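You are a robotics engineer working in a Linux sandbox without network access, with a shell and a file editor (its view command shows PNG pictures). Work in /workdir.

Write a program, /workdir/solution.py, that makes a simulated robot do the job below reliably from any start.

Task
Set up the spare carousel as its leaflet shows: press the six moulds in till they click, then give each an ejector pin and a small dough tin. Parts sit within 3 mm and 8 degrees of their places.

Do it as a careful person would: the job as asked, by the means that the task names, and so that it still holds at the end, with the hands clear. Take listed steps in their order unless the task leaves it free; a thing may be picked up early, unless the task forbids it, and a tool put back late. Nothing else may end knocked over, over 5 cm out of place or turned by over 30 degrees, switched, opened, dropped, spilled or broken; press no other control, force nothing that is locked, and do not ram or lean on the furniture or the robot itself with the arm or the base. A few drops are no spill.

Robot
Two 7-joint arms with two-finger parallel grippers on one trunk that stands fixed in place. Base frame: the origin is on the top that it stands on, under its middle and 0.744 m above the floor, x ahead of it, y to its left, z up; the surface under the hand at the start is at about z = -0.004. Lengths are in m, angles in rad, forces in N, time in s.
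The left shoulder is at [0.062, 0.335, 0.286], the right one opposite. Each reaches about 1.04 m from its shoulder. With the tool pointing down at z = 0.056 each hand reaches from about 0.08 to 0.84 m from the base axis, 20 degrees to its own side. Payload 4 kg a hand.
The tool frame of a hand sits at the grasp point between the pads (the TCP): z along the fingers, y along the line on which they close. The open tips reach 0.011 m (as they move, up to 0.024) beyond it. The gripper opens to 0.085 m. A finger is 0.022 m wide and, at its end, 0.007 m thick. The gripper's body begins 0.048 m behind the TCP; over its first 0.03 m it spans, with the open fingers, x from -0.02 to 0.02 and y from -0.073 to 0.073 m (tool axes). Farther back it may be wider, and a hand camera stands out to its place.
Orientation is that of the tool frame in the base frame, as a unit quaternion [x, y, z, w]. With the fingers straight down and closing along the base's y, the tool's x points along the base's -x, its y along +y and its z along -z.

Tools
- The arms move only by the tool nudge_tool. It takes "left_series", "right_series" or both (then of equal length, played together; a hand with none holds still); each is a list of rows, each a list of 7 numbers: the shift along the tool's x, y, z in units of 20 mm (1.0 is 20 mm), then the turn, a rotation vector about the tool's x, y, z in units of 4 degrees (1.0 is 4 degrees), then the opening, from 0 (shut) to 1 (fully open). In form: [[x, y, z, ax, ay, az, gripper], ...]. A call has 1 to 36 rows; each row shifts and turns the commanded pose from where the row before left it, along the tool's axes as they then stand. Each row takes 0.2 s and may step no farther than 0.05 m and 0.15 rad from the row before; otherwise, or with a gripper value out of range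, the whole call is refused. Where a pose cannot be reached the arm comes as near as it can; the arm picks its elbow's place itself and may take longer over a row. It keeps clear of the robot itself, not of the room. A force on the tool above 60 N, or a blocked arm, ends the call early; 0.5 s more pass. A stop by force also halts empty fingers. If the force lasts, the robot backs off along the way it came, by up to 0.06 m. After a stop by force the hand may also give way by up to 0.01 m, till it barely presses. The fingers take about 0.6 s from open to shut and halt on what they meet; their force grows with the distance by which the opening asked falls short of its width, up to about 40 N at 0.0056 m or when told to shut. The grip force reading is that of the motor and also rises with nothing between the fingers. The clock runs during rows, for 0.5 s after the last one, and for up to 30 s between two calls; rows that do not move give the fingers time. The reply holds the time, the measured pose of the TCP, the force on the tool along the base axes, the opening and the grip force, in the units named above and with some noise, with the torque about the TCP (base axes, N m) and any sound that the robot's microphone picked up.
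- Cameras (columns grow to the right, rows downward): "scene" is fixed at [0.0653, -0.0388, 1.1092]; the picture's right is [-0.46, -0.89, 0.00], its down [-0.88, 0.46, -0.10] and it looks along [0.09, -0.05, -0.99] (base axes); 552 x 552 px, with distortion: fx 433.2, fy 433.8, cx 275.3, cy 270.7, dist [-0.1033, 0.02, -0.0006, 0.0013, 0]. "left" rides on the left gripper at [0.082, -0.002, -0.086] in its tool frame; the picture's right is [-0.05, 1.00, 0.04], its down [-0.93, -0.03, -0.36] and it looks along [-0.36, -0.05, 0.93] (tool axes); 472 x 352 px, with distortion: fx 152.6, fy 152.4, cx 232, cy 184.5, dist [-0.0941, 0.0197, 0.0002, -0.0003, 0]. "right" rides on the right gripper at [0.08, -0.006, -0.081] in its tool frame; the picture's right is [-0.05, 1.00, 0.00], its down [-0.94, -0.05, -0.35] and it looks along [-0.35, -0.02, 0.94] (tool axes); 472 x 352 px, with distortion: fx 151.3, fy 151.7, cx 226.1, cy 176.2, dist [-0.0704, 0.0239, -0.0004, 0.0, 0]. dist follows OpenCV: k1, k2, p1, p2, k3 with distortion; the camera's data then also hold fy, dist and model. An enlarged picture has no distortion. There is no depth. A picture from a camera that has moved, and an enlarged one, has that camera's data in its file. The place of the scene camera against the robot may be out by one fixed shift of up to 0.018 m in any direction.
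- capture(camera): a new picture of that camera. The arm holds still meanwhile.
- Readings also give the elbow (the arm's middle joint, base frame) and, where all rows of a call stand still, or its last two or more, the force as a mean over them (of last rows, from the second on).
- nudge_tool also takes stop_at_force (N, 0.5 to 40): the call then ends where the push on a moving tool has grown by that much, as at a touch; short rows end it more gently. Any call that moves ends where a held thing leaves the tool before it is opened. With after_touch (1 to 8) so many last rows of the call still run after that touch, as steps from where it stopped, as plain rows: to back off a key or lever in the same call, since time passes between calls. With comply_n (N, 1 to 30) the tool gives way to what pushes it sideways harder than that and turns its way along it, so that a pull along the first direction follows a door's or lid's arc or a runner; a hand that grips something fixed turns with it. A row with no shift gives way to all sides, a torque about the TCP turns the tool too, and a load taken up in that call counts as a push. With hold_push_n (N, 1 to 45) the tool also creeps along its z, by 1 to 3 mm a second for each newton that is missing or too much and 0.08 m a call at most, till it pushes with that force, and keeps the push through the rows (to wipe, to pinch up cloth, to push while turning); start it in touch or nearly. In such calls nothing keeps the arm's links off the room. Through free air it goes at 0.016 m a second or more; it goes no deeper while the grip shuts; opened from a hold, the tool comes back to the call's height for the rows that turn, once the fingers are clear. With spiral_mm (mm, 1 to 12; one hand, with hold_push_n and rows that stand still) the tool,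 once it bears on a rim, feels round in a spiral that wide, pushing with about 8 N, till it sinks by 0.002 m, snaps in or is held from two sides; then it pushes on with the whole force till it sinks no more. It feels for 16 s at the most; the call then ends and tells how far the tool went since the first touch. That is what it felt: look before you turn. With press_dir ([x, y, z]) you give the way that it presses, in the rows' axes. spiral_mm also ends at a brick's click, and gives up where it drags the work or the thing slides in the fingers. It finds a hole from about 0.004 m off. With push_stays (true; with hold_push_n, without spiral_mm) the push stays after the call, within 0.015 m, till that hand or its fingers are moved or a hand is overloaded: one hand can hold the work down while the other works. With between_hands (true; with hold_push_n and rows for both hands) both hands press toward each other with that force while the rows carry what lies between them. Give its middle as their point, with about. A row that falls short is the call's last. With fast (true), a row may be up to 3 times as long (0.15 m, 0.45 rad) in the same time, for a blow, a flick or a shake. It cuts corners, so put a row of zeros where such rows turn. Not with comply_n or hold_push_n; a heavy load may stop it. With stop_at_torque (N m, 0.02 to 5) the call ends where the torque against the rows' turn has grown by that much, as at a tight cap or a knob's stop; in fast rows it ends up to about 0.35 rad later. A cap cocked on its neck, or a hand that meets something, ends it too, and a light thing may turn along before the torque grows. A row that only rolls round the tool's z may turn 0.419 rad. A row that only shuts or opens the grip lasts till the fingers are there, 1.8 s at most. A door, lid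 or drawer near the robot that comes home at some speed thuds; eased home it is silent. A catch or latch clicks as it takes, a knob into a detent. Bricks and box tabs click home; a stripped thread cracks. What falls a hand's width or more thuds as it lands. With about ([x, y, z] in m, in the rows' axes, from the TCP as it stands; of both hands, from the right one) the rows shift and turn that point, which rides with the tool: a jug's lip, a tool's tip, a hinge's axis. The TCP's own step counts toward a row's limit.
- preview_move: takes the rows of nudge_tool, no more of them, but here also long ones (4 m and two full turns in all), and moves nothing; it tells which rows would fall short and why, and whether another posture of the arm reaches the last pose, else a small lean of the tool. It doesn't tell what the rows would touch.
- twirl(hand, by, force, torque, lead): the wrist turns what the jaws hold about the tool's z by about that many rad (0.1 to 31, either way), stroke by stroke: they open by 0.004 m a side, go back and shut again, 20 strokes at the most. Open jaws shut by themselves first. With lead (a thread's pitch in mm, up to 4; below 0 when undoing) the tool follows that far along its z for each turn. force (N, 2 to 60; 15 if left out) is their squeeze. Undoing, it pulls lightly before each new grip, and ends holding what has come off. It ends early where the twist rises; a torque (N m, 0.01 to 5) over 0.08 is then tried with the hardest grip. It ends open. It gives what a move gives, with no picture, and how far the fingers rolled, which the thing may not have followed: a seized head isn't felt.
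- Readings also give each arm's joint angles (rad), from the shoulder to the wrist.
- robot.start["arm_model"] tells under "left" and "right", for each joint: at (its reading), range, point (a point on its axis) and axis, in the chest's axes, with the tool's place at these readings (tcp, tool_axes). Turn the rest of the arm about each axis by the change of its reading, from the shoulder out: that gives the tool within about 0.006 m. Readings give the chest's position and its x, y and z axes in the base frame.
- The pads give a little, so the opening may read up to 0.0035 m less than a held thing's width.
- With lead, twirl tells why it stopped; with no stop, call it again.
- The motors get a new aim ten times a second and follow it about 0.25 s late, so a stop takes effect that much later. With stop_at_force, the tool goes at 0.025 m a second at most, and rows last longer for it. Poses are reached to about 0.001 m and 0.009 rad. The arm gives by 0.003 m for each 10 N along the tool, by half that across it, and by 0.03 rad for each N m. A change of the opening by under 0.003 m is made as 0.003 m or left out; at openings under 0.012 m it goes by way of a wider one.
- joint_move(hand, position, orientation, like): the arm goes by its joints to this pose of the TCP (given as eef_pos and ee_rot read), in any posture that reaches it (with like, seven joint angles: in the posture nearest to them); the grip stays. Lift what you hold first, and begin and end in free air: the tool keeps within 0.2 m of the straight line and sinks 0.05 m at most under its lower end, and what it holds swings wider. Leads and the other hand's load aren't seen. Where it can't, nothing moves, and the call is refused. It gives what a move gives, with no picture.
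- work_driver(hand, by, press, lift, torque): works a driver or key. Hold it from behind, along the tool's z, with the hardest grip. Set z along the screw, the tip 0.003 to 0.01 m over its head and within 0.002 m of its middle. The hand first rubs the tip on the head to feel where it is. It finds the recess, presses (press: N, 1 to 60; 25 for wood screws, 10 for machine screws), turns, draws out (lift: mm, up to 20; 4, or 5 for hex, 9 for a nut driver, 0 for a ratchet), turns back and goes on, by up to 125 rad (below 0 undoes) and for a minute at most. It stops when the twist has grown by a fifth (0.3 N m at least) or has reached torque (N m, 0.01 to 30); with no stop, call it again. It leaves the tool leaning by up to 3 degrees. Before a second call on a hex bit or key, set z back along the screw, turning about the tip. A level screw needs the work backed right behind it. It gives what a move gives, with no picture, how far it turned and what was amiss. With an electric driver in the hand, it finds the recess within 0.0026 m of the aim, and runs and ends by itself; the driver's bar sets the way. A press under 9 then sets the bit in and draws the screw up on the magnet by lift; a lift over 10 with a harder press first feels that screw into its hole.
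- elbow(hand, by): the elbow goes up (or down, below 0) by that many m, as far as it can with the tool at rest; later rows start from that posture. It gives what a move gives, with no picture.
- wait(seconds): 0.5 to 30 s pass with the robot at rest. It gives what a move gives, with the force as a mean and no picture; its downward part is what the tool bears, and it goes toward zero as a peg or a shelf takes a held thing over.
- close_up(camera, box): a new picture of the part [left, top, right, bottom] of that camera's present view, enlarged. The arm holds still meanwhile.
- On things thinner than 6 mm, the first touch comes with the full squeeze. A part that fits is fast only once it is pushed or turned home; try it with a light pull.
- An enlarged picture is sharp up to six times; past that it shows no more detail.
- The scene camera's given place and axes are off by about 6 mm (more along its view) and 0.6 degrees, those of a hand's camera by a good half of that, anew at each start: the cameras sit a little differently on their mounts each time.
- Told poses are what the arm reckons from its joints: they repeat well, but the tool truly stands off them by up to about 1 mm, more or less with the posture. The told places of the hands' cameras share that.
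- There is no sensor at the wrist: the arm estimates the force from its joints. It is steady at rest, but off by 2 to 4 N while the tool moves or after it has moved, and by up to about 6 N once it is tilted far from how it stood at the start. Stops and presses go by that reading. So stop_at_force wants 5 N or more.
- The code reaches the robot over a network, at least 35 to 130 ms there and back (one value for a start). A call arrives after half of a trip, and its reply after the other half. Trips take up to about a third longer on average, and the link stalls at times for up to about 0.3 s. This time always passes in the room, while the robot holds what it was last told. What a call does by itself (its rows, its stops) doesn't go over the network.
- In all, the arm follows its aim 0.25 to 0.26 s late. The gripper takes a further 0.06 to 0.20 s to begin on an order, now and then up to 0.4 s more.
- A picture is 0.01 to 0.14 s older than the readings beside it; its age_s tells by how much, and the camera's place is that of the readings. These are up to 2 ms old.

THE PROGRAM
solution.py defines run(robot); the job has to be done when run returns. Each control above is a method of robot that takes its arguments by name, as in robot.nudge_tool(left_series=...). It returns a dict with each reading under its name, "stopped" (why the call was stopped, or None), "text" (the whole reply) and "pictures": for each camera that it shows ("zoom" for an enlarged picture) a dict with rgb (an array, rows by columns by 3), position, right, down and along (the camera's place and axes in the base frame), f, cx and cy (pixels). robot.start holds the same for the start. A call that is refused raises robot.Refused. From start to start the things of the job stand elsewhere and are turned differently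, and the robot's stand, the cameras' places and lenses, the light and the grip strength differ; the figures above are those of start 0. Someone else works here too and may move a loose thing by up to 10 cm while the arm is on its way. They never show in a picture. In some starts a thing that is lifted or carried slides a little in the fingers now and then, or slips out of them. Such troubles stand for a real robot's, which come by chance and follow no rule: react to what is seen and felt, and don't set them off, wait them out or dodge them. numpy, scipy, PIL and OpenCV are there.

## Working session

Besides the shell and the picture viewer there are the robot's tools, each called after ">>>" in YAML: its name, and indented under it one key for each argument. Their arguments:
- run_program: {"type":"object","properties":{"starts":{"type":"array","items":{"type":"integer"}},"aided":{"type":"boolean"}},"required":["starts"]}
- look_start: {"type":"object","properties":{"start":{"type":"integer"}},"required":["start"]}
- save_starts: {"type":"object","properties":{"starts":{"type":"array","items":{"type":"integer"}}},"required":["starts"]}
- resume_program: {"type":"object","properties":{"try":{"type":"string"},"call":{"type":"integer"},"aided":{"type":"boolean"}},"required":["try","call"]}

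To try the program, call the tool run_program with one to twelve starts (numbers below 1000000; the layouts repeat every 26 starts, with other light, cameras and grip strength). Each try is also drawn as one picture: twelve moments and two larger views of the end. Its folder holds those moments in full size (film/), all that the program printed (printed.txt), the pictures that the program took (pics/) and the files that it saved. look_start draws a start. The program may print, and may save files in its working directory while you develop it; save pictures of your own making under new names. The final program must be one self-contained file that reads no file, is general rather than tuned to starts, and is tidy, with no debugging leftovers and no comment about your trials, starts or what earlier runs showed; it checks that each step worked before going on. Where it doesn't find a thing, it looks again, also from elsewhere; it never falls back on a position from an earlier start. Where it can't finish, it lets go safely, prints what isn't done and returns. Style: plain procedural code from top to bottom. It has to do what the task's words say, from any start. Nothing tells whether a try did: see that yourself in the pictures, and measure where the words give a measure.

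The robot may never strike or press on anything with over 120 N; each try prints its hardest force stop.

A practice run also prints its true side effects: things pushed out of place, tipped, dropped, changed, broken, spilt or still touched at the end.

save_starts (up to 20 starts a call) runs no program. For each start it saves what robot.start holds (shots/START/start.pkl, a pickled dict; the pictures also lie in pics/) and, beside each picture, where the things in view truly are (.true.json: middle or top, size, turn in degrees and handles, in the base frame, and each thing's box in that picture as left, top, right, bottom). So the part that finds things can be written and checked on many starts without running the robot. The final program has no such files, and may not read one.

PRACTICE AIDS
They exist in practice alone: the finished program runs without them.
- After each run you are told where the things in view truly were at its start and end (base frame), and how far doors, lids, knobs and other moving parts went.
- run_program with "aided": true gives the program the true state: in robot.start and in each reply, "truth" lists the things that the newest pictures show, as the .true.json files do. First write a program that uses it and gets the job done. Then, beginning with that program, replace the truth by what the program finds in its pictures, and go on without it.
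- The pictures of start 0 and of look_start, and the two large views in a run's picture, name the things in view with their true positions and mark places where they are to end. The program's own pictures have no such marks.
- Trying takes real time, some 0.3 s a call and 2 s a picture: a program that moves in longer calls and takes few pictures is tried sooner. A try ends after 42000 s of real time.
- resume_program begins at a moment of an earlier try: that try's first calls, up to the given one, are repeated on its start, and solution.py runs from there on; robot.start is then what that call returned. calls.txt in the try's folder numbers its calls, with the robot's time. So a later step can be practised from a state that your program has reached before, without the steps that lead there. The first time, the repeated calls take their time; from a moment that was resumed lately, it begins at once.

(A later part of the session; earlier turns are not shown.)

View /workdir/dev/v/b.png

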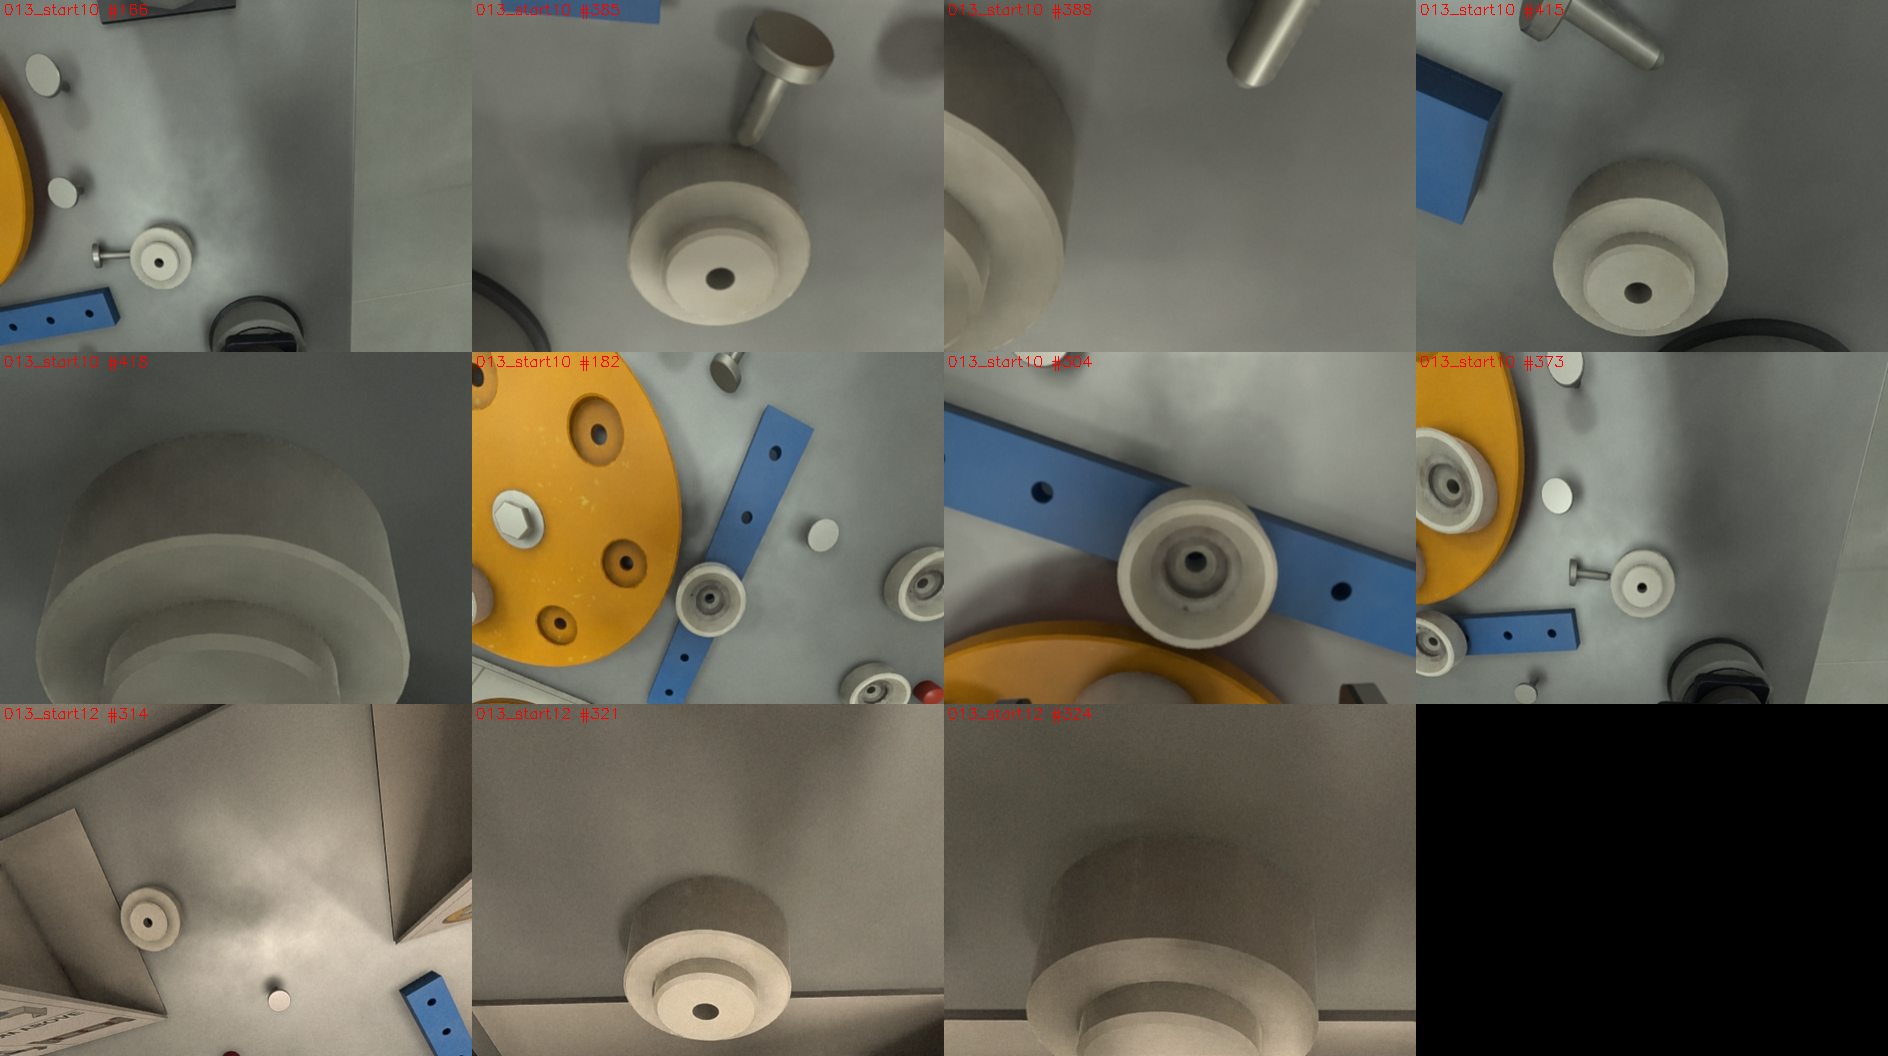

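```bash
cd /workdir; wc -l dev/p*.py; cat dev/p1_head.py dev/p2_vision.py
```

```text
   99 dev/p1_head.py
  467 dev/p2_vision.py
  155 dev/p3_arm.py
  117 dev/p4_move.py
  205 dev/p5_survey.py
  119 dev/p6_plan.py
  278 dev/p7_job.py
   14 dev/pf0.py
   14 dev/pf1.py
   40 dev/pf2.py
   40 dev/pf3.py
   14 dev/pl0.py
   27 dev/pl1.py
   24 dev/pn0.py
    5 dev/pn1.py
   30 dev/prof.py
   37 dev/prof2.py
   36 dev/prof3.py
 1721 total
"""Set up the spare carousel: six moulds pressed in, then a pin in each, then a tin in each.

The hand cameras map the bench and are checked against the carousel's seats. Each part is
looked at before it is taken, again in the fingers, and once more in its place.
"""
from functools import lru_cache
from itertools import product
from types import SimpleNamespace

import cv2
import numpy as np
from scipy.ndimage import uniform_filter
from scipy.optimize import least_squares, linear_sum_assignment
from scipy.spatial.transform import Rotation

UP = np.array([0.0, 0.0, 1.0])

# The kit at scale 1. Profiles are half cross-sections: radius and height from the top, in mm.
KINDS = ("mould", "pin", "tin")
PROFILES = {
    "mould": [(23.7, 0), (26.65, 0), (28.1, -1.45), (28.1, -24), (17.6, -24), (17.6, -33.1), (4.4, -33.1),
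              (4.4, -18.2), (7.8, -15.3), (11.95, -15.3), (11.95, -9.8), (16.95, -9.8)],
    "pin": [(0, 0), (10.85, 0), (11.3, -0.45), (11.3, -4.9), (3.8, -4.9), (3.8, -35), (1.9, -37), (0, -37)],
    "tin": [(0, -5), (22.8, 0), (24.8, 0), (25.45, -0.95), (15.3, -16.6), (0, -16.6)],
    "seat": [(19.25, 0), (130, 0), (130, -15.5), (5.6, -15.5), (5.6, -8.8), (17.85, -8.8), (17.85, -1.5)],
    "disc": [(0, 11), (12, 11), (12, 3), (18.5, 3), (18.5, 0), (119, 0), (119, -15.5), (0, -15.5)],
}
RIM_RADII = {"mould": (0.0237, 0.0275), "pin": (0.0112,), "tin": (0.0228, 0.0252)}
WIDTH = {"mould": 0.0552, "pin": 0.0228, "tin": 0.0511}
HEIGHT = {"mould": 0.0332, "pin": 0.037, "tin": 0.0166}
SEATED_TOP = {"seat": 0.0, "mould": 0.0253, "pin": 0.0152, "tin": 0.0322}
MOULD_FLOOR = 0.0098
SEAT_CIRCLE = 0.0825
DISC_RADIUS = 0.119
DISC_TOP = 0.0447
TRAY_TOP = 0.004

# The robot. Columns are upright cylinders: x, y, radius and top.
SIDE = {"right": 1, "left": -1}
SHOULDER = {"right": np.array([0.0602, -0.33, 0.2859]), "left": np.array([0.0602, 0.33, 0.2859])}
UPPER_ARM, FOREARM, WRIST_TO_TOOL = 0.4208, 0.3143, 0.3095
LOWEST_JOINTS = np.array([-3.0, -2.1, -3.0, 0.2, -2.9, -1.95, -2.7])
HIGHEST_JOINTS = np.array([3.0, 2.1, 3.0, 2.49, 2.9, 1.95, 2.7])
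FULL_OPENING = 0.085
FINGER_SPHERES = 10
TRUNK_COLUMNS = [(0, 0, 0.053, 0.06), (0.033, 0, 0.036, 0.11), (-0.08, 0, 0.04, 0.125), (-0.03, 0, 0.032, 0.22),
                 (-0.06, 0, 0.032, 0.36), (-0.09, 0, 0.032, 0.5), (-0.13, 0, 0.05, 1.0),
                 (0.06, 0.33, 0.052, 0.35), (0.06, -0.33, 0.052, 0.35)]
SURVEY_HEIGHT = 0.37

# Grips by a part's head and by its foot: the width, how far under the top that is, how far the
# finger tips reach past it, and by how much the jaws are asked to shut beyond the width.
GRIPS = {
    "mould": ((0.0552, 0.0075, 0.0055, 0.012), (0.0552, 0.016, 0.006, 0.012)),
    "pin": ((0.0228, 0.0025, 0.006, 0.008), (0.0076, 0.026, 0.007, 0.007)),
    "tin": ((0.0511, 0.0005, 0.005, 0.003), (0.0511, 0.003, 0.005, 0.003)),
}
JAW_ROOM = 0.015
TIP_ROOM = 0.0012
LEANS = np.radians([0, -12, 12, -22, 22, -32, 32, -39, -45, 45])
LIFT = 0.1
CARRY_HEIGHT = 0.092
ENTRY = {"mould": 0.014, "pin": 0.04, "tin": 0.018}

# Slants at which a part can be set down (a tin rights itself from 80 degrees), and the tool's leans for that.
RESTS = {"mould": np.radians([0, 90, 180]), "pin": np.radians([75, 180]), "tin": np.radians([0, 40, 80, 180])}
BENCH_LEANS = np.radians(np.arange(-40, 71, 10))


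def unit(vectors):
    return vectors / np.maximum(np.linalg.norm(vectors, axis=-1, keepdims=True), 1e-12)


def apart(first, second):
    """Distance as seen from above."""
    return np.linalg.norm(np.asarray(first)[..., :2] - np.asarray(second)[..., :2], axis=-1)


def level(angles):
    """Level unit vectors at these angles from the x axis."""
    return np.stack([np.cos(angles), np.sin(angles), np.zeros_like(angles, float)], -1)


def around(middle, radius):
    """Twelve points on a level circle."""
    return middle + radius * level(np.arange(12) * np.pi / 6)


def slant_of(axes):
    return np.arccos(np.clip(axes[..., 2], -1, 1))


def middle_of(part):
    return part.top - part.axis * HEIGHT[part.kind] / 2


def rest_height(kind, slants):
    """How high the middle of a part's top is over its lowest point."""
    return np.max([radius * np.sin(slants) - height * np.cos(slants) for radius, height in PROFILES[kind]], 0) / 1000


# ---------------------------------------------------------------- pictures

def as_picture(data, hand=None):
    """A picture with its camera, in the form that the functions below use."""
    axes = np.column_stack([data["right"], data["down"], data["along"]])
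    axes = Rotation.from_matrix(axes).as_matrix()
    place = np.array(data["position"], float)
    return SimpleNamespace(
        rgb=np.ascontiguousarray(data["rgb"], np.uint8), hand=hand, edges={},
        told=(place, axes), place=place, axes=axes,
        focal=np.array([data["f"], data.get("fy", data["f"])], float),
        middle=np.array([data["cx"], data["cy"]], float),
        dist=np.array(data.get("dist", np.zeros(5)), float))


def correct(pic, error):
    """Apply a mounting error (shift and rotation vector, camera axes) to a picture's camera."""
    place, axes = pic.told
    pic.place = place + axes @ error[:3]
    pic.axes = axes @ Rotation.from_rotvec(error[3:]).as_matrix()
    return pic


def project(pic, points):
    """Pixels of points in the base frame; far outside the picture for what is behind it."""
    local = (points - pic.place) @ pic.axes
    flat = local[..., :2] / np.maximum(local[..., 2:], 1e-3)
    square = np.minimum((flat ** 2).sum(-1, keepdims=True), 16.0)
    pixels = pic.middle + pic.focal * flat * (1 + pic.dist[0] * square + pic.dist[1] * square ** 2)
    return np.where(square < 9.0, pixels, -1e3)


def rays(pic, pixels):
    """Unit directions of pixels in the base frame."""
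    flat = ((np.asarray(pixels, float) - pic.middle) / pic.focal).reshape(-1, 1, 2)
    flat = cv2.undistortPointsIter(flat, np.eye(3), pic.dist, None, None,
                                   (cv2.TERM_CRITERIA_COUNT, 30, 0))[:, 0]
    return unit(np.column_stack([flat, np.ones(len(flat))]) @ pic.axes.T)


def on_level(pic, pixels, height):
    """Where the rays of pixels meet a level plane."""
    directions = rays(pic, pixels)
    return pic.place + directions * (height - pic.place[2]) / np.minimum(directions[:, 2:], -0.1)


def sample(image, pixels):
    """Interpolated values of an image at an array (rows, columns, 2) of pixels; 0 outside."""
    return cv2.remap(image, pixels.astype(np.float32), None, cv2.INTER_LINEAR)


def in_view(pic, points, margin=0):
    pixels = project(pic, points)
    size = np.array(pic.rgb.shape[1::-1]) - 1
    return ((pixels >= margin) & (pixels <= size - margin)).all(-1)


def level_grid(centre, half, step):
    """A square of points on the level plane through centre."""
    offsets = np.arange(-half, half + step / 2, step)
    x, y = np.meshgrid(offsets, offsets)
    return np.asarray(centre) + np.stack([x, y, 0 * x], -1)


def edge_field(rgb, floor=1.0):
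    """Edge directions as doubled angles, of length near 1 on any crisp edge, faint or strong."""
    smooth = cv2.GaussianBlur(rgb.astype(np.float32), (0, 0), 0.9)
    gx = cv2.Sobel(smooth, -1, 1, 0, scale=0.125)
    gy = cv2.Sobel(smooth, -1, 0, 1, scale=0.125)
    power = (gx * gx + gy * gy).mean(-1) + 1e-6
    softness = np.sqrt(cv2.morphologyEx(power, cv2.MORPH_OPEN, np.ones((7, 7))) / power)
    weight = np.minimum(1.5 * (1 - softness), 1) ** 2
    weight /= cv2.dilate(power, np.ones((3, 3))) + floor + 2 * np.quantile(power, 0.3)
    return np.stack([(gx * gx - gy * gy).mean(-1), (2 * gx * gy).mean(-1)], -1) * weight[..., None]


def edges_of(pic, blur):
    if blur not in pic.edges:
        pic.edges[blur] = cv2.GaussianBlur(edges_of(pic, 0), (0, 0), blur) if blur else edge_field(pic.rgb)
    return pic.edges[blur]


# ---------------------------------------------------------------- round things in pictures

@lru_cache(maxsize=None)
def visible_edges(kind, degrees, distance):
    """Edge points of a round thing, with their tangents and weights, seen from its +x side, so far off its axis."""
    profile = np.array(PROFILES[kind], float)
    solid = np.zeros((500, 1400), np.uint8)
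    cv2.fillPoly(solid, [np.round(profile * [10, -10] + [0, 50]).astype(np.int32)], 1)
    solid = cv2.erode(solid, np.ones((3, 3), np.uint8))
    eye = distance * np.array([np.sin(np.radians(degrees)), 0, np.cos(np.radians(degrees))])
    points, tangents = [], []
    for (radius, height), (next_radius, next_height) in zip(profile, np.roll(profile, -1, 0)):
        if not 0 < radius < 125:
            continue
        angles = np.linspace(0, 2 * np.pi, 16 + 2 * int(radius), endpoint=False)
        points += [[radius * np.cos(a), radius * np.sin(a), height] for a in angles]
        tangents += [[-np.sin(a), np.cos(a), 0] for a in angles]
        slope = (radius - next_radius) / max(height - next_height, 1)
        grazing = (radius + slope * (eye[2] - height)) / max(eye[0], 1)
        if next_height < height - 3 and abs(grazing) < 0.67:
            for h, side in product(np.arange(next_height + 1, height - 0.5, 1.5 * distance / eye[0]), (-1, 1)):
                outward = np.array([grazing, side * np.sqrt(1 - grazing ** 2)])
                points.append([*outward * (radius + slope * (h - height)), h])
                tangents.append([*outward * slope, 1])
    points, tangents = np.array(points), np.array(tangents)
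    sight = points[:, None] + unit(eye - points)[:, None] * np.arange(0.5, 60, 0.5)[:, None]
    cells = np.stack([10 * np.hypot(sight[..., 0], sight[..., 1]), 50 - 10 * sight[..., 2]], -1)
    seen = ~sample(solid, np.round(cells)).any(1)
    points, tangents = points[seen], tangents[seen]
    flat = distance * unit(points - eye)
    weights = 1 / (1 - np.linalg.norm(flat[:, None] - flat, axis=-1) / 2).clip(0).sum(1)
    return points / 1000, tangents, weights / weights.mean()


def outline(pic, kind, scale, tops, axes, view):
    """For each of some poses of a round thing: the pixels of its edges and the edge field expected there."""
    tops, axes = np.broadcast_arrays(np.atleast_2d(tops), np.atleast_2d(axes))
    points, tangents, weights = (values[::3 if len(tops) > 500 else 1] for values in visible_edges(kind, *view))
    across = unit(np.cross(axes, pic.place - tops + 1e-7))
    frames = np.stack([np.cross(across, axes), across, axes], 1)
    points = tops[:, None] + scale * points @ frames
    pixels = project(pic, points)
    x, y = np.moveaxis(unit(project(pic, points + 1e-4 * tangents @ frames) - pixels), -1, 0)
    return pixels, np.stack([y * y - x * x, -2 * x * y], -1) * weights[:, None]


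def match(pic, kind, scale, tops, axes, view, blur=0):
    """The share of a round thing's edges that the picture shows, for each of some poses."""
    pixels, expected = outline(pic, kind, scale, tops, axes, view)
    return (sample(edges_of(pic, blur), pixels) * expected).sum(-1).mean(1)


def view_of(pic, top, axis):
    """Angle off a thing's axis (degrees) and distance (mm) of the camera, coarsely."""
    sight = pic.place - top
    degrees = np.degrees(np.arccos(np.clip(unit(sight) @ axis, -1, 1)))
    return 3 * round(degrees / 3), 30 * max(3, round(np.linalg.norm(sight) / 0.03))


def joint_match(pics, kind, scale, tops, axes, blur=0):
    """The mean match in several pictures, for poses that are near to one another."""
    top, axis = np.reshape(tops, (-1, 3)).mean(0), unit(np.reshape(axes, (-1, 3)).mean(0))
    return np.mean([match(pic, kind, scale, tops, axes, view_of(pic, top, axis), blur) for pic in pics], 0)


def climb(score, start, steps, rounds):
    """Pattern search for the highest score; score takes rows of parameters."""
    best, steps = np.array(start, float), np.array(steps, float)
    moves = np.array(list(product(*[(0, -1, 1) if step else (0,) for step in steps])))
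    moves = moves[np.abs(moves).sum(1) <= 3]
    for _ in range(60):
        values = score(best + moves * steps)
        best = best + moves[values.argmax()] * steps
        if values.argmax() == 0:
            steps, rounds = steps / 2, rounds - 1
            if rounds == 0:
                break
    return best, values.max()


def fit_upright(pic, kind, scale, guess, reach):
    """The middle of the top of an upright round thing at the height of guess, and its match."""
    def score(rows):
        nearer = rows[:, 3:].clip(-0.025, 0.025)
        return match(pic, kind, scale, rows[:, :3] + nearer * (pic.place - rows[:, :3]), UP, view)

    pixel = (guess - pic.place) @ pic.axes[:, 2] / pic.focal[0]
    step = max(1.5 * pixel, 0.0008, reach / 30)
    tops = level_grid(guess, reach, step).reshape(-1, 3)
    rough = match(pic, kind, scale, tops, UP, view_of(pic, guess, UP), round(0.5 * step / pixel))
    found = []
    for _ in range(4):
        start = tops[rough.argmax()]
        rough[np.linalg.norm(tops - start, axis=1) < 1.5 * step] = -1
        view = view_of(pic, start, UP)
        found.append(climb(score, [*start, 0], [step / 2, step / 2, 0, 0.008], 4))
    best, share = max(found, key=lambda item: item[1])
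    return best[:3], share


def fit_depth(pic, kind, scale, top):
    """The top of an upright thing, moved along the line of sight to where its size fits best."""
    tops = top + np.linspace(-0.008, 0.008, 33)[:, None] * (top - pic.place) / (top - pic.place)[2]
    return tops[joint_match([pic], kind, scale, tops, UP).argmax()]


def fit_pose(pics, kind, scale, tops, axes, starts=6):
    """Top, axis and match of a round thing that is near one of these poses.

    One picture says little about distance and tilt, so these are then kept near those of the middle pose.
    """
    def poses(rows):
        return top + rows[..., :3] @ shifts, unit(axis + rows[..., 3:] @ tilts)

    def score(tops, axes, blur):
        strayed = 10 * np.abs((tops - middle) @ unit(sight)) + 0.2 * np.linalg.norm(axes - middle_axis, axis=-1)
        return joint_match(pics, kind, scale, tops, axes, blur) - strayed * (len(pics) == 1) / (1 + blur)

    tops, axes = np.broadcast_arrays(np.atleast_2d(tops), np.atleast_2d(axes))
    middle, middle_axis = tops.mean(0), unit(axes.mean(0))
    sight, found = middle - pics[0].place, []
    for index in np.argsort(-score(tops, axes, 2))[:3 * starts:3]:
        top, axis = tops[index], axes[index]
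        for blur, step in ((2, 2.0), (0, 1.0)):
            across = unit(np.cross(axis, sight + 1e-7))
            shifts = np.array([across * np.linalg.norm(sight), np.cross(across, sight), 4 * sight]) / pics[0].focal[0]
            tilts = 0.02 * np.array([across, np.cross(across, axis)])
            best, value = climb(lambda rows: score(*poses(rows), blur), np.zeros(5), [step] * 5, 2 if blur else 3)
            top, axis = poses(best)
        found.append((value, top, axis, joint_match(pics, kind, scale, top, axis)[0]))
    return max(found, key=lambda item: item[0])[1:]


def fit_held(pic, kind, scale, top, axis, tool_axes):
    """Top, axis and match of a part that may have slid between the pads, though hardly straight along the sight."""
    slides = np.array(list(product(range(-9, 10), repeat=3))) * [0.001, 0.05, 0.001]
    found, axis, share = fit_pose([pic], kind, scale, top + slides * [1, 0, 1] @ tool_axes.T,
                                  Rotation.from_rotvec(slides * [0, 1, 0] @ tool_axes.T).apply(axis))
    sight = unit(top - pic.place)
    along, across = (found - top) @ sight, np.linalg.norm(np.cross(found - top, sight))
    return found + (np.clip(along, -1.2 * across, 1.2 * across) - along) * sight, axis, share


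def top_view(pic, grid):
    """A picture redrawn on a level grid, as if its camera had looked straight down."""
    step, middle = grid[0, 1, 0] - grid[0, 0, 0], grid.mean((0, 1))
    shrink = step * pic.focal[0] / np.linalg.norm(middle - pic.place)
    rgb = cv2.GaussianBlur(pic.rgb, (0, 0), 0.35 * shrink) if shrink > 1.5 else pic.rgb
    rgb = cv2.remap(rgb, project(pic, grid).astype(np.float32), None, cv2.INTER_CUBIC,
                    borderMode=cv2.BORDER_REPLICATE)
    return SimpleNamespace(
        rgb=rgb, edges={0: edge_field(rgb, 0.5) * in_view(pic, grid, 1)[..., None]},
        place=pic.place, axes=np.diag([1.0, 1.0, -1.0]), focal=np.full(2, (pic.place[2] - middle[2]) / step),
        middle=(pic.place - grid[0, 0])[:2] / step, dist=np.zeros(5))


def ring_map(pic, grid, radii):
    """For each point of a level grid: how complete the circles of these radii around it are."""
    step = grid[0, 1, 0] - grid[0, 0, 0]
    field = edges_of(top_view(pic, grid), 0)
    size = int(max(radii) / step) + 2
    y, x = np.mgrid[-size:size + 1, -size:size + 1]
    ring = sum(np.maximum(0, 1 - abs(np.hypot(x, y) - radius / step)) for radius in radii)
    kernel = ring / ring.sum() * np.exp(2j * np.arctan2(y, x))
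    return cv2.filter2D(field[..., 0], -1, kernel.real) + cv2.filter2D(field[..., 1], -1, kernel.imag)


def patch_look(pic, centre, half):
    """The colour of a level square, and how much pattern it has beyond smooth shading."""
    face = np.float32(sample(pic.rgb, project(pic, level_grid(centre, half, half / 7))))
    shading = np.polynomial.polynomial.polyvander2d(*np.indices(face.shape[:2]).reshape(2, -1), [2, 2])
    grey = face.mean(-1).ravel()
    pattern = grey - shading @ np.linalg.lstsq(shading, grey, rcond=None)[0]
    return np.median(face, (0, 1)), pattern.std() / max(np.median(grey), 1)


def is_grey(colours):
    return colours.min(-1) > 0.62 * colours.max(-1)


def right_colour(pic, kind, top, slack=1.0):
    """Dough is yellow; moulds and pins are grey, and the head of a pin is plain and bright."""
    colour, pattern = patch_look(pic, top, 0.24 * WIDTH[kind])
    red, green, blue = colour
    if kind == "tin":
        return blue < 0.7 * green and 0.5 * red < green < 1.15 * red
    ground = np.median(sample(pic.rgb, project(pic, around(top, 0.016)[None])))
    return is_grey(colour) and (kind == "mould" or pattern < 0.04 * slack and slack * colour.mean() > 0.9 * ground)


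def convincing(pics, part, scale):
    """Whether a fallen part's match rests on edges of all directions, and on something of its colour."""
    core = part.top - np.linspace(0.2, 0.8, 7)[:, None] * part.axis * HEIGHT[part.kind] * scale
    grey = np.mean([is_grey(sample(pic.rgb, project(pic, core[None]))) for pic in pics])
    worst = []
    for pic in pics:
        pixels, expected = outline(pic, part.kind, scale, part.top, part.axis, view_of(pic, part.top, part.axis))
        kept = unit(expected[0]) @ level(np.arange(12) * np.pi / 6)[:, :2].T < 0.5
        shown = (sample(edges_of(pic, 0), pixels) * expected).sum(-1)
        worst.append(np.min(shown @ kept / (np.linalg.norm(expected, axis=-1) @ kept + 1e-9)))
    return min(np.mean(worst), part.share - 0.05) > 0.19 and (part.kind == "tin" or grey > 0.35)


def upright_parts(pic, kind, scale, height):
    """All upright parts of a kind, with their tops at this height, that a picture shows."""
    size = np.array(pic.rgb.shape[1::-1])
    middle, *corners = on_level(pic, size * np.array([(0.5, 0.5), (0, 0), (0, 1), (1, 0), (1, 1)]), height)
    grid = level_grid(middle, min(np.abs(corners - middle).max(), 0.3), 0.0012)
    rings = ring_map(pic, grid, scale * np.array(RIM_RADII[kind]))
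    guesses = grid[(rings == cv2.dilate(rings, np.ones((15, 15)))) & (rings > 0.3)]
    fits = [fit_upright(pic, kind, scale, guess, 0.003) for guess in guesses
            if in_view(pic, around(guess, WIDTH[kind] / 2)).all() and right_colour(pic, kind, guess)]
    return [SimpleNamespace(kind=kind, top=top, axis=UP, share=share) for top, share in fits if share > 0.38]


def rough_poses(pic, kind, scale, centre):
    """Tops and axes at which a part roughly matches, turned in any way and with its middle within 5 cm of a place."""
    rises = np.linspace(-0.995, 0.995, 200)
    axes = level(2.4 * np.arange(200)) * np.sqrt(1 - rises[:, None] ** 2) + rises[:, None] * UP
    stride = 0.00125 * pic.focal[0] / ((centre - pic.place) @ pic.axes[:, 2])
    middle, size = project(pic, centre), int(600 * np.hypot(WIDTH[kind], HEIGHT[kind]))
    grid = middle + stride * level_grid([0, 0, 0], 44 + size, 1)[..., :2]
    field, maps = sample(edges_of(pic, 1), grid), []
    for axis in axes:
        top = centre + axis * HEIGHT[kind] * scale / 2
        pixels, expected = outline(pic, kind, scale, top, axis, (view_of(pic, top, axis)[0], 300))
        columns, rows = (np.round((pixels[0] - middle) / stride).astype(int).clip(-size, size) + size).T
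        template = np.zeros((2 * size + 1, 2 * size + 1, 2), np.float32)
        np.add.at(template, (rows, columns), expected[0] / (len(rows) + 15))
        maps.append(cv2.matchTemplate(field, template, cv2.TM_CCORR))
    for some_maps, some_axes in zip(np.split(np.array(maps), [40, 160]), np.split(axes, [40, 160])):
        shares = some_maps.max(0)
        peaks = (shares == cv2.dilate(shares, np.ones((11, 11)))) & (shares > 0.1)
        for pixel, axis in zip(grid[size:-size, size:-size][peaks], some_axes[some_maps.argmax(0)[peaks]]):
            yield on_level(pic, pixel, centre[2])[0] + axis * HEIGHT[kind] * scale / 2, axis


def hide_edges(pic, parts, scale):
    """Take the edges of known parts out of a picture's edge field."""
    mask = np.ones(pic.rgb.shape[:2], np.float32)
    for part in parts:
        pixels, _ = outline(pic, part.kind, scale, part.top, part.axis, view_of(pic, part.top, part.axis))
        for pixel in np.round(pixels[0]).astype(int).tolist():
            cv2.circle(mask, pixel, round(0.0025 * pic.focal[0] / np.linalg.norm(part.top - pic.place)), 0, -1)
    pic.edges = {0: edges_of(pic, 0) * mask[..., None]}


def tumbled_parts(pics, kind, scale, centres, bench):
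    """Parts in any pose near some places, as several pictures show them; the likeliest first."""
    guesses, tried, found = [], [], []
    for pic, centre in product(pics, centres):
        for top, axis in rough_poses(pic, kind, scale, centre):
            tops = top + np.arange(-24, 21, 2)[:, None] * 0.001 * unit(top - pic.place)
            shares = joint_match(pics, kind, scale, tops, axis, 1)
            shares *= tops[:, 2] > bench + rest_height(kind, slant_of(axis)) * scale - 0.006
            guesses.append((shares.max(), tops[shares.argmax()], axis))
    for _, top, axis in sorted(guesses, key=lambda guess: -guess[0]):
        if len(tried) < 20 and not any(apart(top, other) < 0.006 and axis @ way > 0.8 for other, way in tried):
            tried.append((top, axis))
            top, axis, share = fit_pose(pics, kind, scale, top, axis)
            found.append(SimpleNamespace(kind=kind, top=top, axis=axis, share=share))
    return sorted(found, key=lambda part: -part.share)


# ---------------------------------------------------------------- the carousel in pictures

def find_disc(pics):
    """The rough middle of the orange disc, where these pictures agree on it, and their agreement."""
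    grid = level_grid([0.3, 0, DISC_TOP], 1.2, 0.005)
    orange, seen = np.zeros(grid.shape[:2]), np.full(grid.shape[:2], 0.5)
    for pic in pics:
        hue, saturation, value = cv2.split(cv2.cvtColor(pic.rgb, cv2.COLOR_RGB2HSV))
        pixels = project(pic, grid)
        orange += sample(np.float32((hue > 4) & (hue < 32) & (saturation > 110) & (value > 70)), pixels)
        seen += sample(np.float32(value > 55), pixels)
    radius = np.hypot(*np.mgrid[-33:34, -33:34]) * 0.005 / DISC_RADIUS
    inside, outside = radius < 0.95, (radius > 1.1) & (radius < 1.35)
    score = cv2.filter2D(orange / seen, -1, inside / inside.sum() - outside / outside.sum())
    return grid[np.unravel_index(score.argmax(), score.shape)], score.max()


def seat_places(middle, turn, scale):
    """The six seats of a disc (or of discs at rows of places)."""
    return middle[..., None, :] + SEAT_CIRCLE * scale * level(turn + np.arange(6) * np.pi / 3)


def sight_seats(pic, middle, reach):
    """The pixels of the empty seats in a picture of the whole disc."""
    grid = level_grid(middle, DISC_RADIUS + reach, 0.0012)
    rings = np.max([ring_map(pic, grid, [radius]) for radius in (0.0175, 0.019, 0.0205, 0.022)], 0)
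    rings = cv2.dilate(rings, np.ones((5, 5)))
    middles = level_grid(middle, reach, 0.002).reshape(-1, 3)
    best = (-1, None, None)
    for turn, scale in product(np.radians(np.arange(0, 60, 2)), np.arange(0.88, 1.17, 0.02)):
        seats = seat_places(middles, turn, scale)
        score = sample(rings, (seats - grid[0, 0])[..., :2] / 0.0012).mean(1)
        best = max(best, (score.max(), seats[score.argmax()], scale), key=lambda item: item[0])
    _, seats, scale = best
    for reach in (0.005, 0.001):
        fits = [fit_upright(pic, "seat", scale, seat, reach) for seat in seats]
        seats = np.array([top for top, _ in fits])
        good = np.array([share > 0.35 for _, share in fits])
        sides = np.linalg.norm(seats - np.roll(seats, 1, 0), axis=1)[good & np.roll(good, 1)]
        scale = sides.mean() / SEAT_CIRCLE if len(sides) else scale
    return project(pic, seats[good])


def adjust_camera(sightings, height, height_doubt):
    """The camera's mounting error and the disc that best explain the seats seen from several sides.

    Gives the error and the middle, turn and scale of the disc.
    """
    def misses(x):
        seats = seat_places(x[6:9], x[9], x[10])
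        points = np.vstack([on_level(correct(pic, x[:6]), pixels, x[8]) for pic, pixels in sightings])
        return (points - seats[apart(points[:, None], seats).argmin(1)])[:, :2].ravel()

    def residuals(x):
        return np.r_[misses(x) / 0.0005, x[:3] / 0.008, x[3:6] / 0.01, (x[8] - height) / height_doubt]

    first = on_level(*max(sightings, key=lambda item: len(item[1])), height)[:, :2]
    middle = np.linalg.lstsq(np.c_[2 * first, np.ones(len(first))], (first ** 2).sum(1), rcond=None)[0][:2]
    spoke = first[0] - middle
    start = np.r_[np.zeros(6), middle, height, np.arctan2(spoke[1], spoke[0]), np.linalg.norm(spoke) / SEAT_CIRCLE]
    x = least_squares(residuals, start, loss="soft_l1", f_scale=2.0, x_scale=0.01).x
    return x[:6], x[6:9], x[9], x[10]


# ---------------------------------------------------------------- the bench in pictures

def find_wall(pics, centre):
    """The wall as a huge column, from the two long edges of the bench around a point on it."""
    grid = level_grid(centre, 0.64, 0.004)
    field = np.mean([edges_of(top_view(pic, grid), 0) for pic in pics], 0)
    angles, offsets = np.radians(np.arange(-25, 25, 0.25)), np.arange(-0.6, 1.0, 0.004)
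    lines = np.array([np.histogram(grid @ level(angle), offsets, weights=field @ level(2 * angle)[:2])[0]
                      for angle in angles])
    front, back = lines * (offsets[1:] < 0), lines * (offsets[1:] > 0.62)
    best = (front.max(1) + back.max(1)).argmax()
    return (*(offsets[back[best].argmax()] - 0.015 + 50) * level(angles[best])[:2], 50, 2.0)


def raised_points(pics, bench):
    """Points above the bench on which three pictures agree that were taken at one height."""
    def mean(image):
        return cv2.blur(image, (7, 7))

    def deviation(image):
        return np.sqrt(np.maximum(mean(image * image) - mean(image) ** 2, 0) + 1.0)

    eye, step = pics[0].place, 0.0025
    grid = level_grid([*eye[:2], bench], 0.6, step)
    flats = [sample(np.float32(pic.rgb.mean(-1)), project(pic, grid)) for pic in pics]
    zooms = 1 + np.arange(-0.15, 1.3, 0.014) * np.linspace(1, 1.9, 104)
    scores = np.ones((len(zooms), *grid.shape[:2]), np.float32)
    first, first_mean, first_deviation = flats[0], mean(flats[0]), deviation(flats[0])
    for (index, zoom), (pic, flat) in product(enumerate(zooms), zip(pics[1:], flats[1:])):
        moved = cv2.warpAffine(flat, np.c_[np.eye(2), (pic.place - eye)[:2] * (zoom - 1) / step], flat.shape)
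        likeness = (mean(first * moved) - first_mean * mean(moved)) / (first_deviation * deviation(moved))
        scores[index] = np.minimum(scores[index], likeness)
    best, peak = scores.argmax(0), scores.max(0)
    scores[abs(zooms[:, None, None] - zooms[best]) < 0.13] = -1
    inside = np.all([in_view(pic, grid, 12) for pic in pics], 0)
    sure = inside & (peak > 0.88) & (1 - scores.max(0) > 2.5 * (1 - peak) + 0.03) & (first_deviation > 3)
    points = eye + (grid[sure] - eye) / zooms[best[sure], None]
    return points[points[:, 2] > bench + 0.016]


def cloud_columns(clouds):
    """Thin columns up to those points of some clouds that are dense, or that a second cloud confirms."""
    cell, low, shape = 0.01, np.array([-0.3, -1.5, -0.05]), (150, 300, 45)
    bounds = np.c_[low, low + cell * np.array(shape)]
    nearby = np.array([uniform_filter(np.float32(np.histogramdd(cloud, shape, bounds)[0]), 3) * 27 for cloud in clouds])
    real = ((nearby > 7.5).sum(0) >= 2) | (nearby.sum(0) > 150)
    points = np.vstack(clouds)
    points = points[((points > bounds[:, 0]) & (points < bounds[:, 1])).all(1)]
    cells = ((points - low) / cell).astype(int)
    points, cells = points[real[tuple(cells.T)]], cells[real[tuple(cells.T)]]
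    keys = cells[:, 0] * shape[1] + cells[:, 1]
    order = np.argsort(keys)
    groups = np.split(points[order], np.flatnonzero(np.diff(keys[order])) + 1)
    return np.reshape([(*group[:, :2].mean(0), 0.003, np.quantile(group[:, 2], 0.8))
                       for group in groups if len(group) >= 6], (-1, 4))
```

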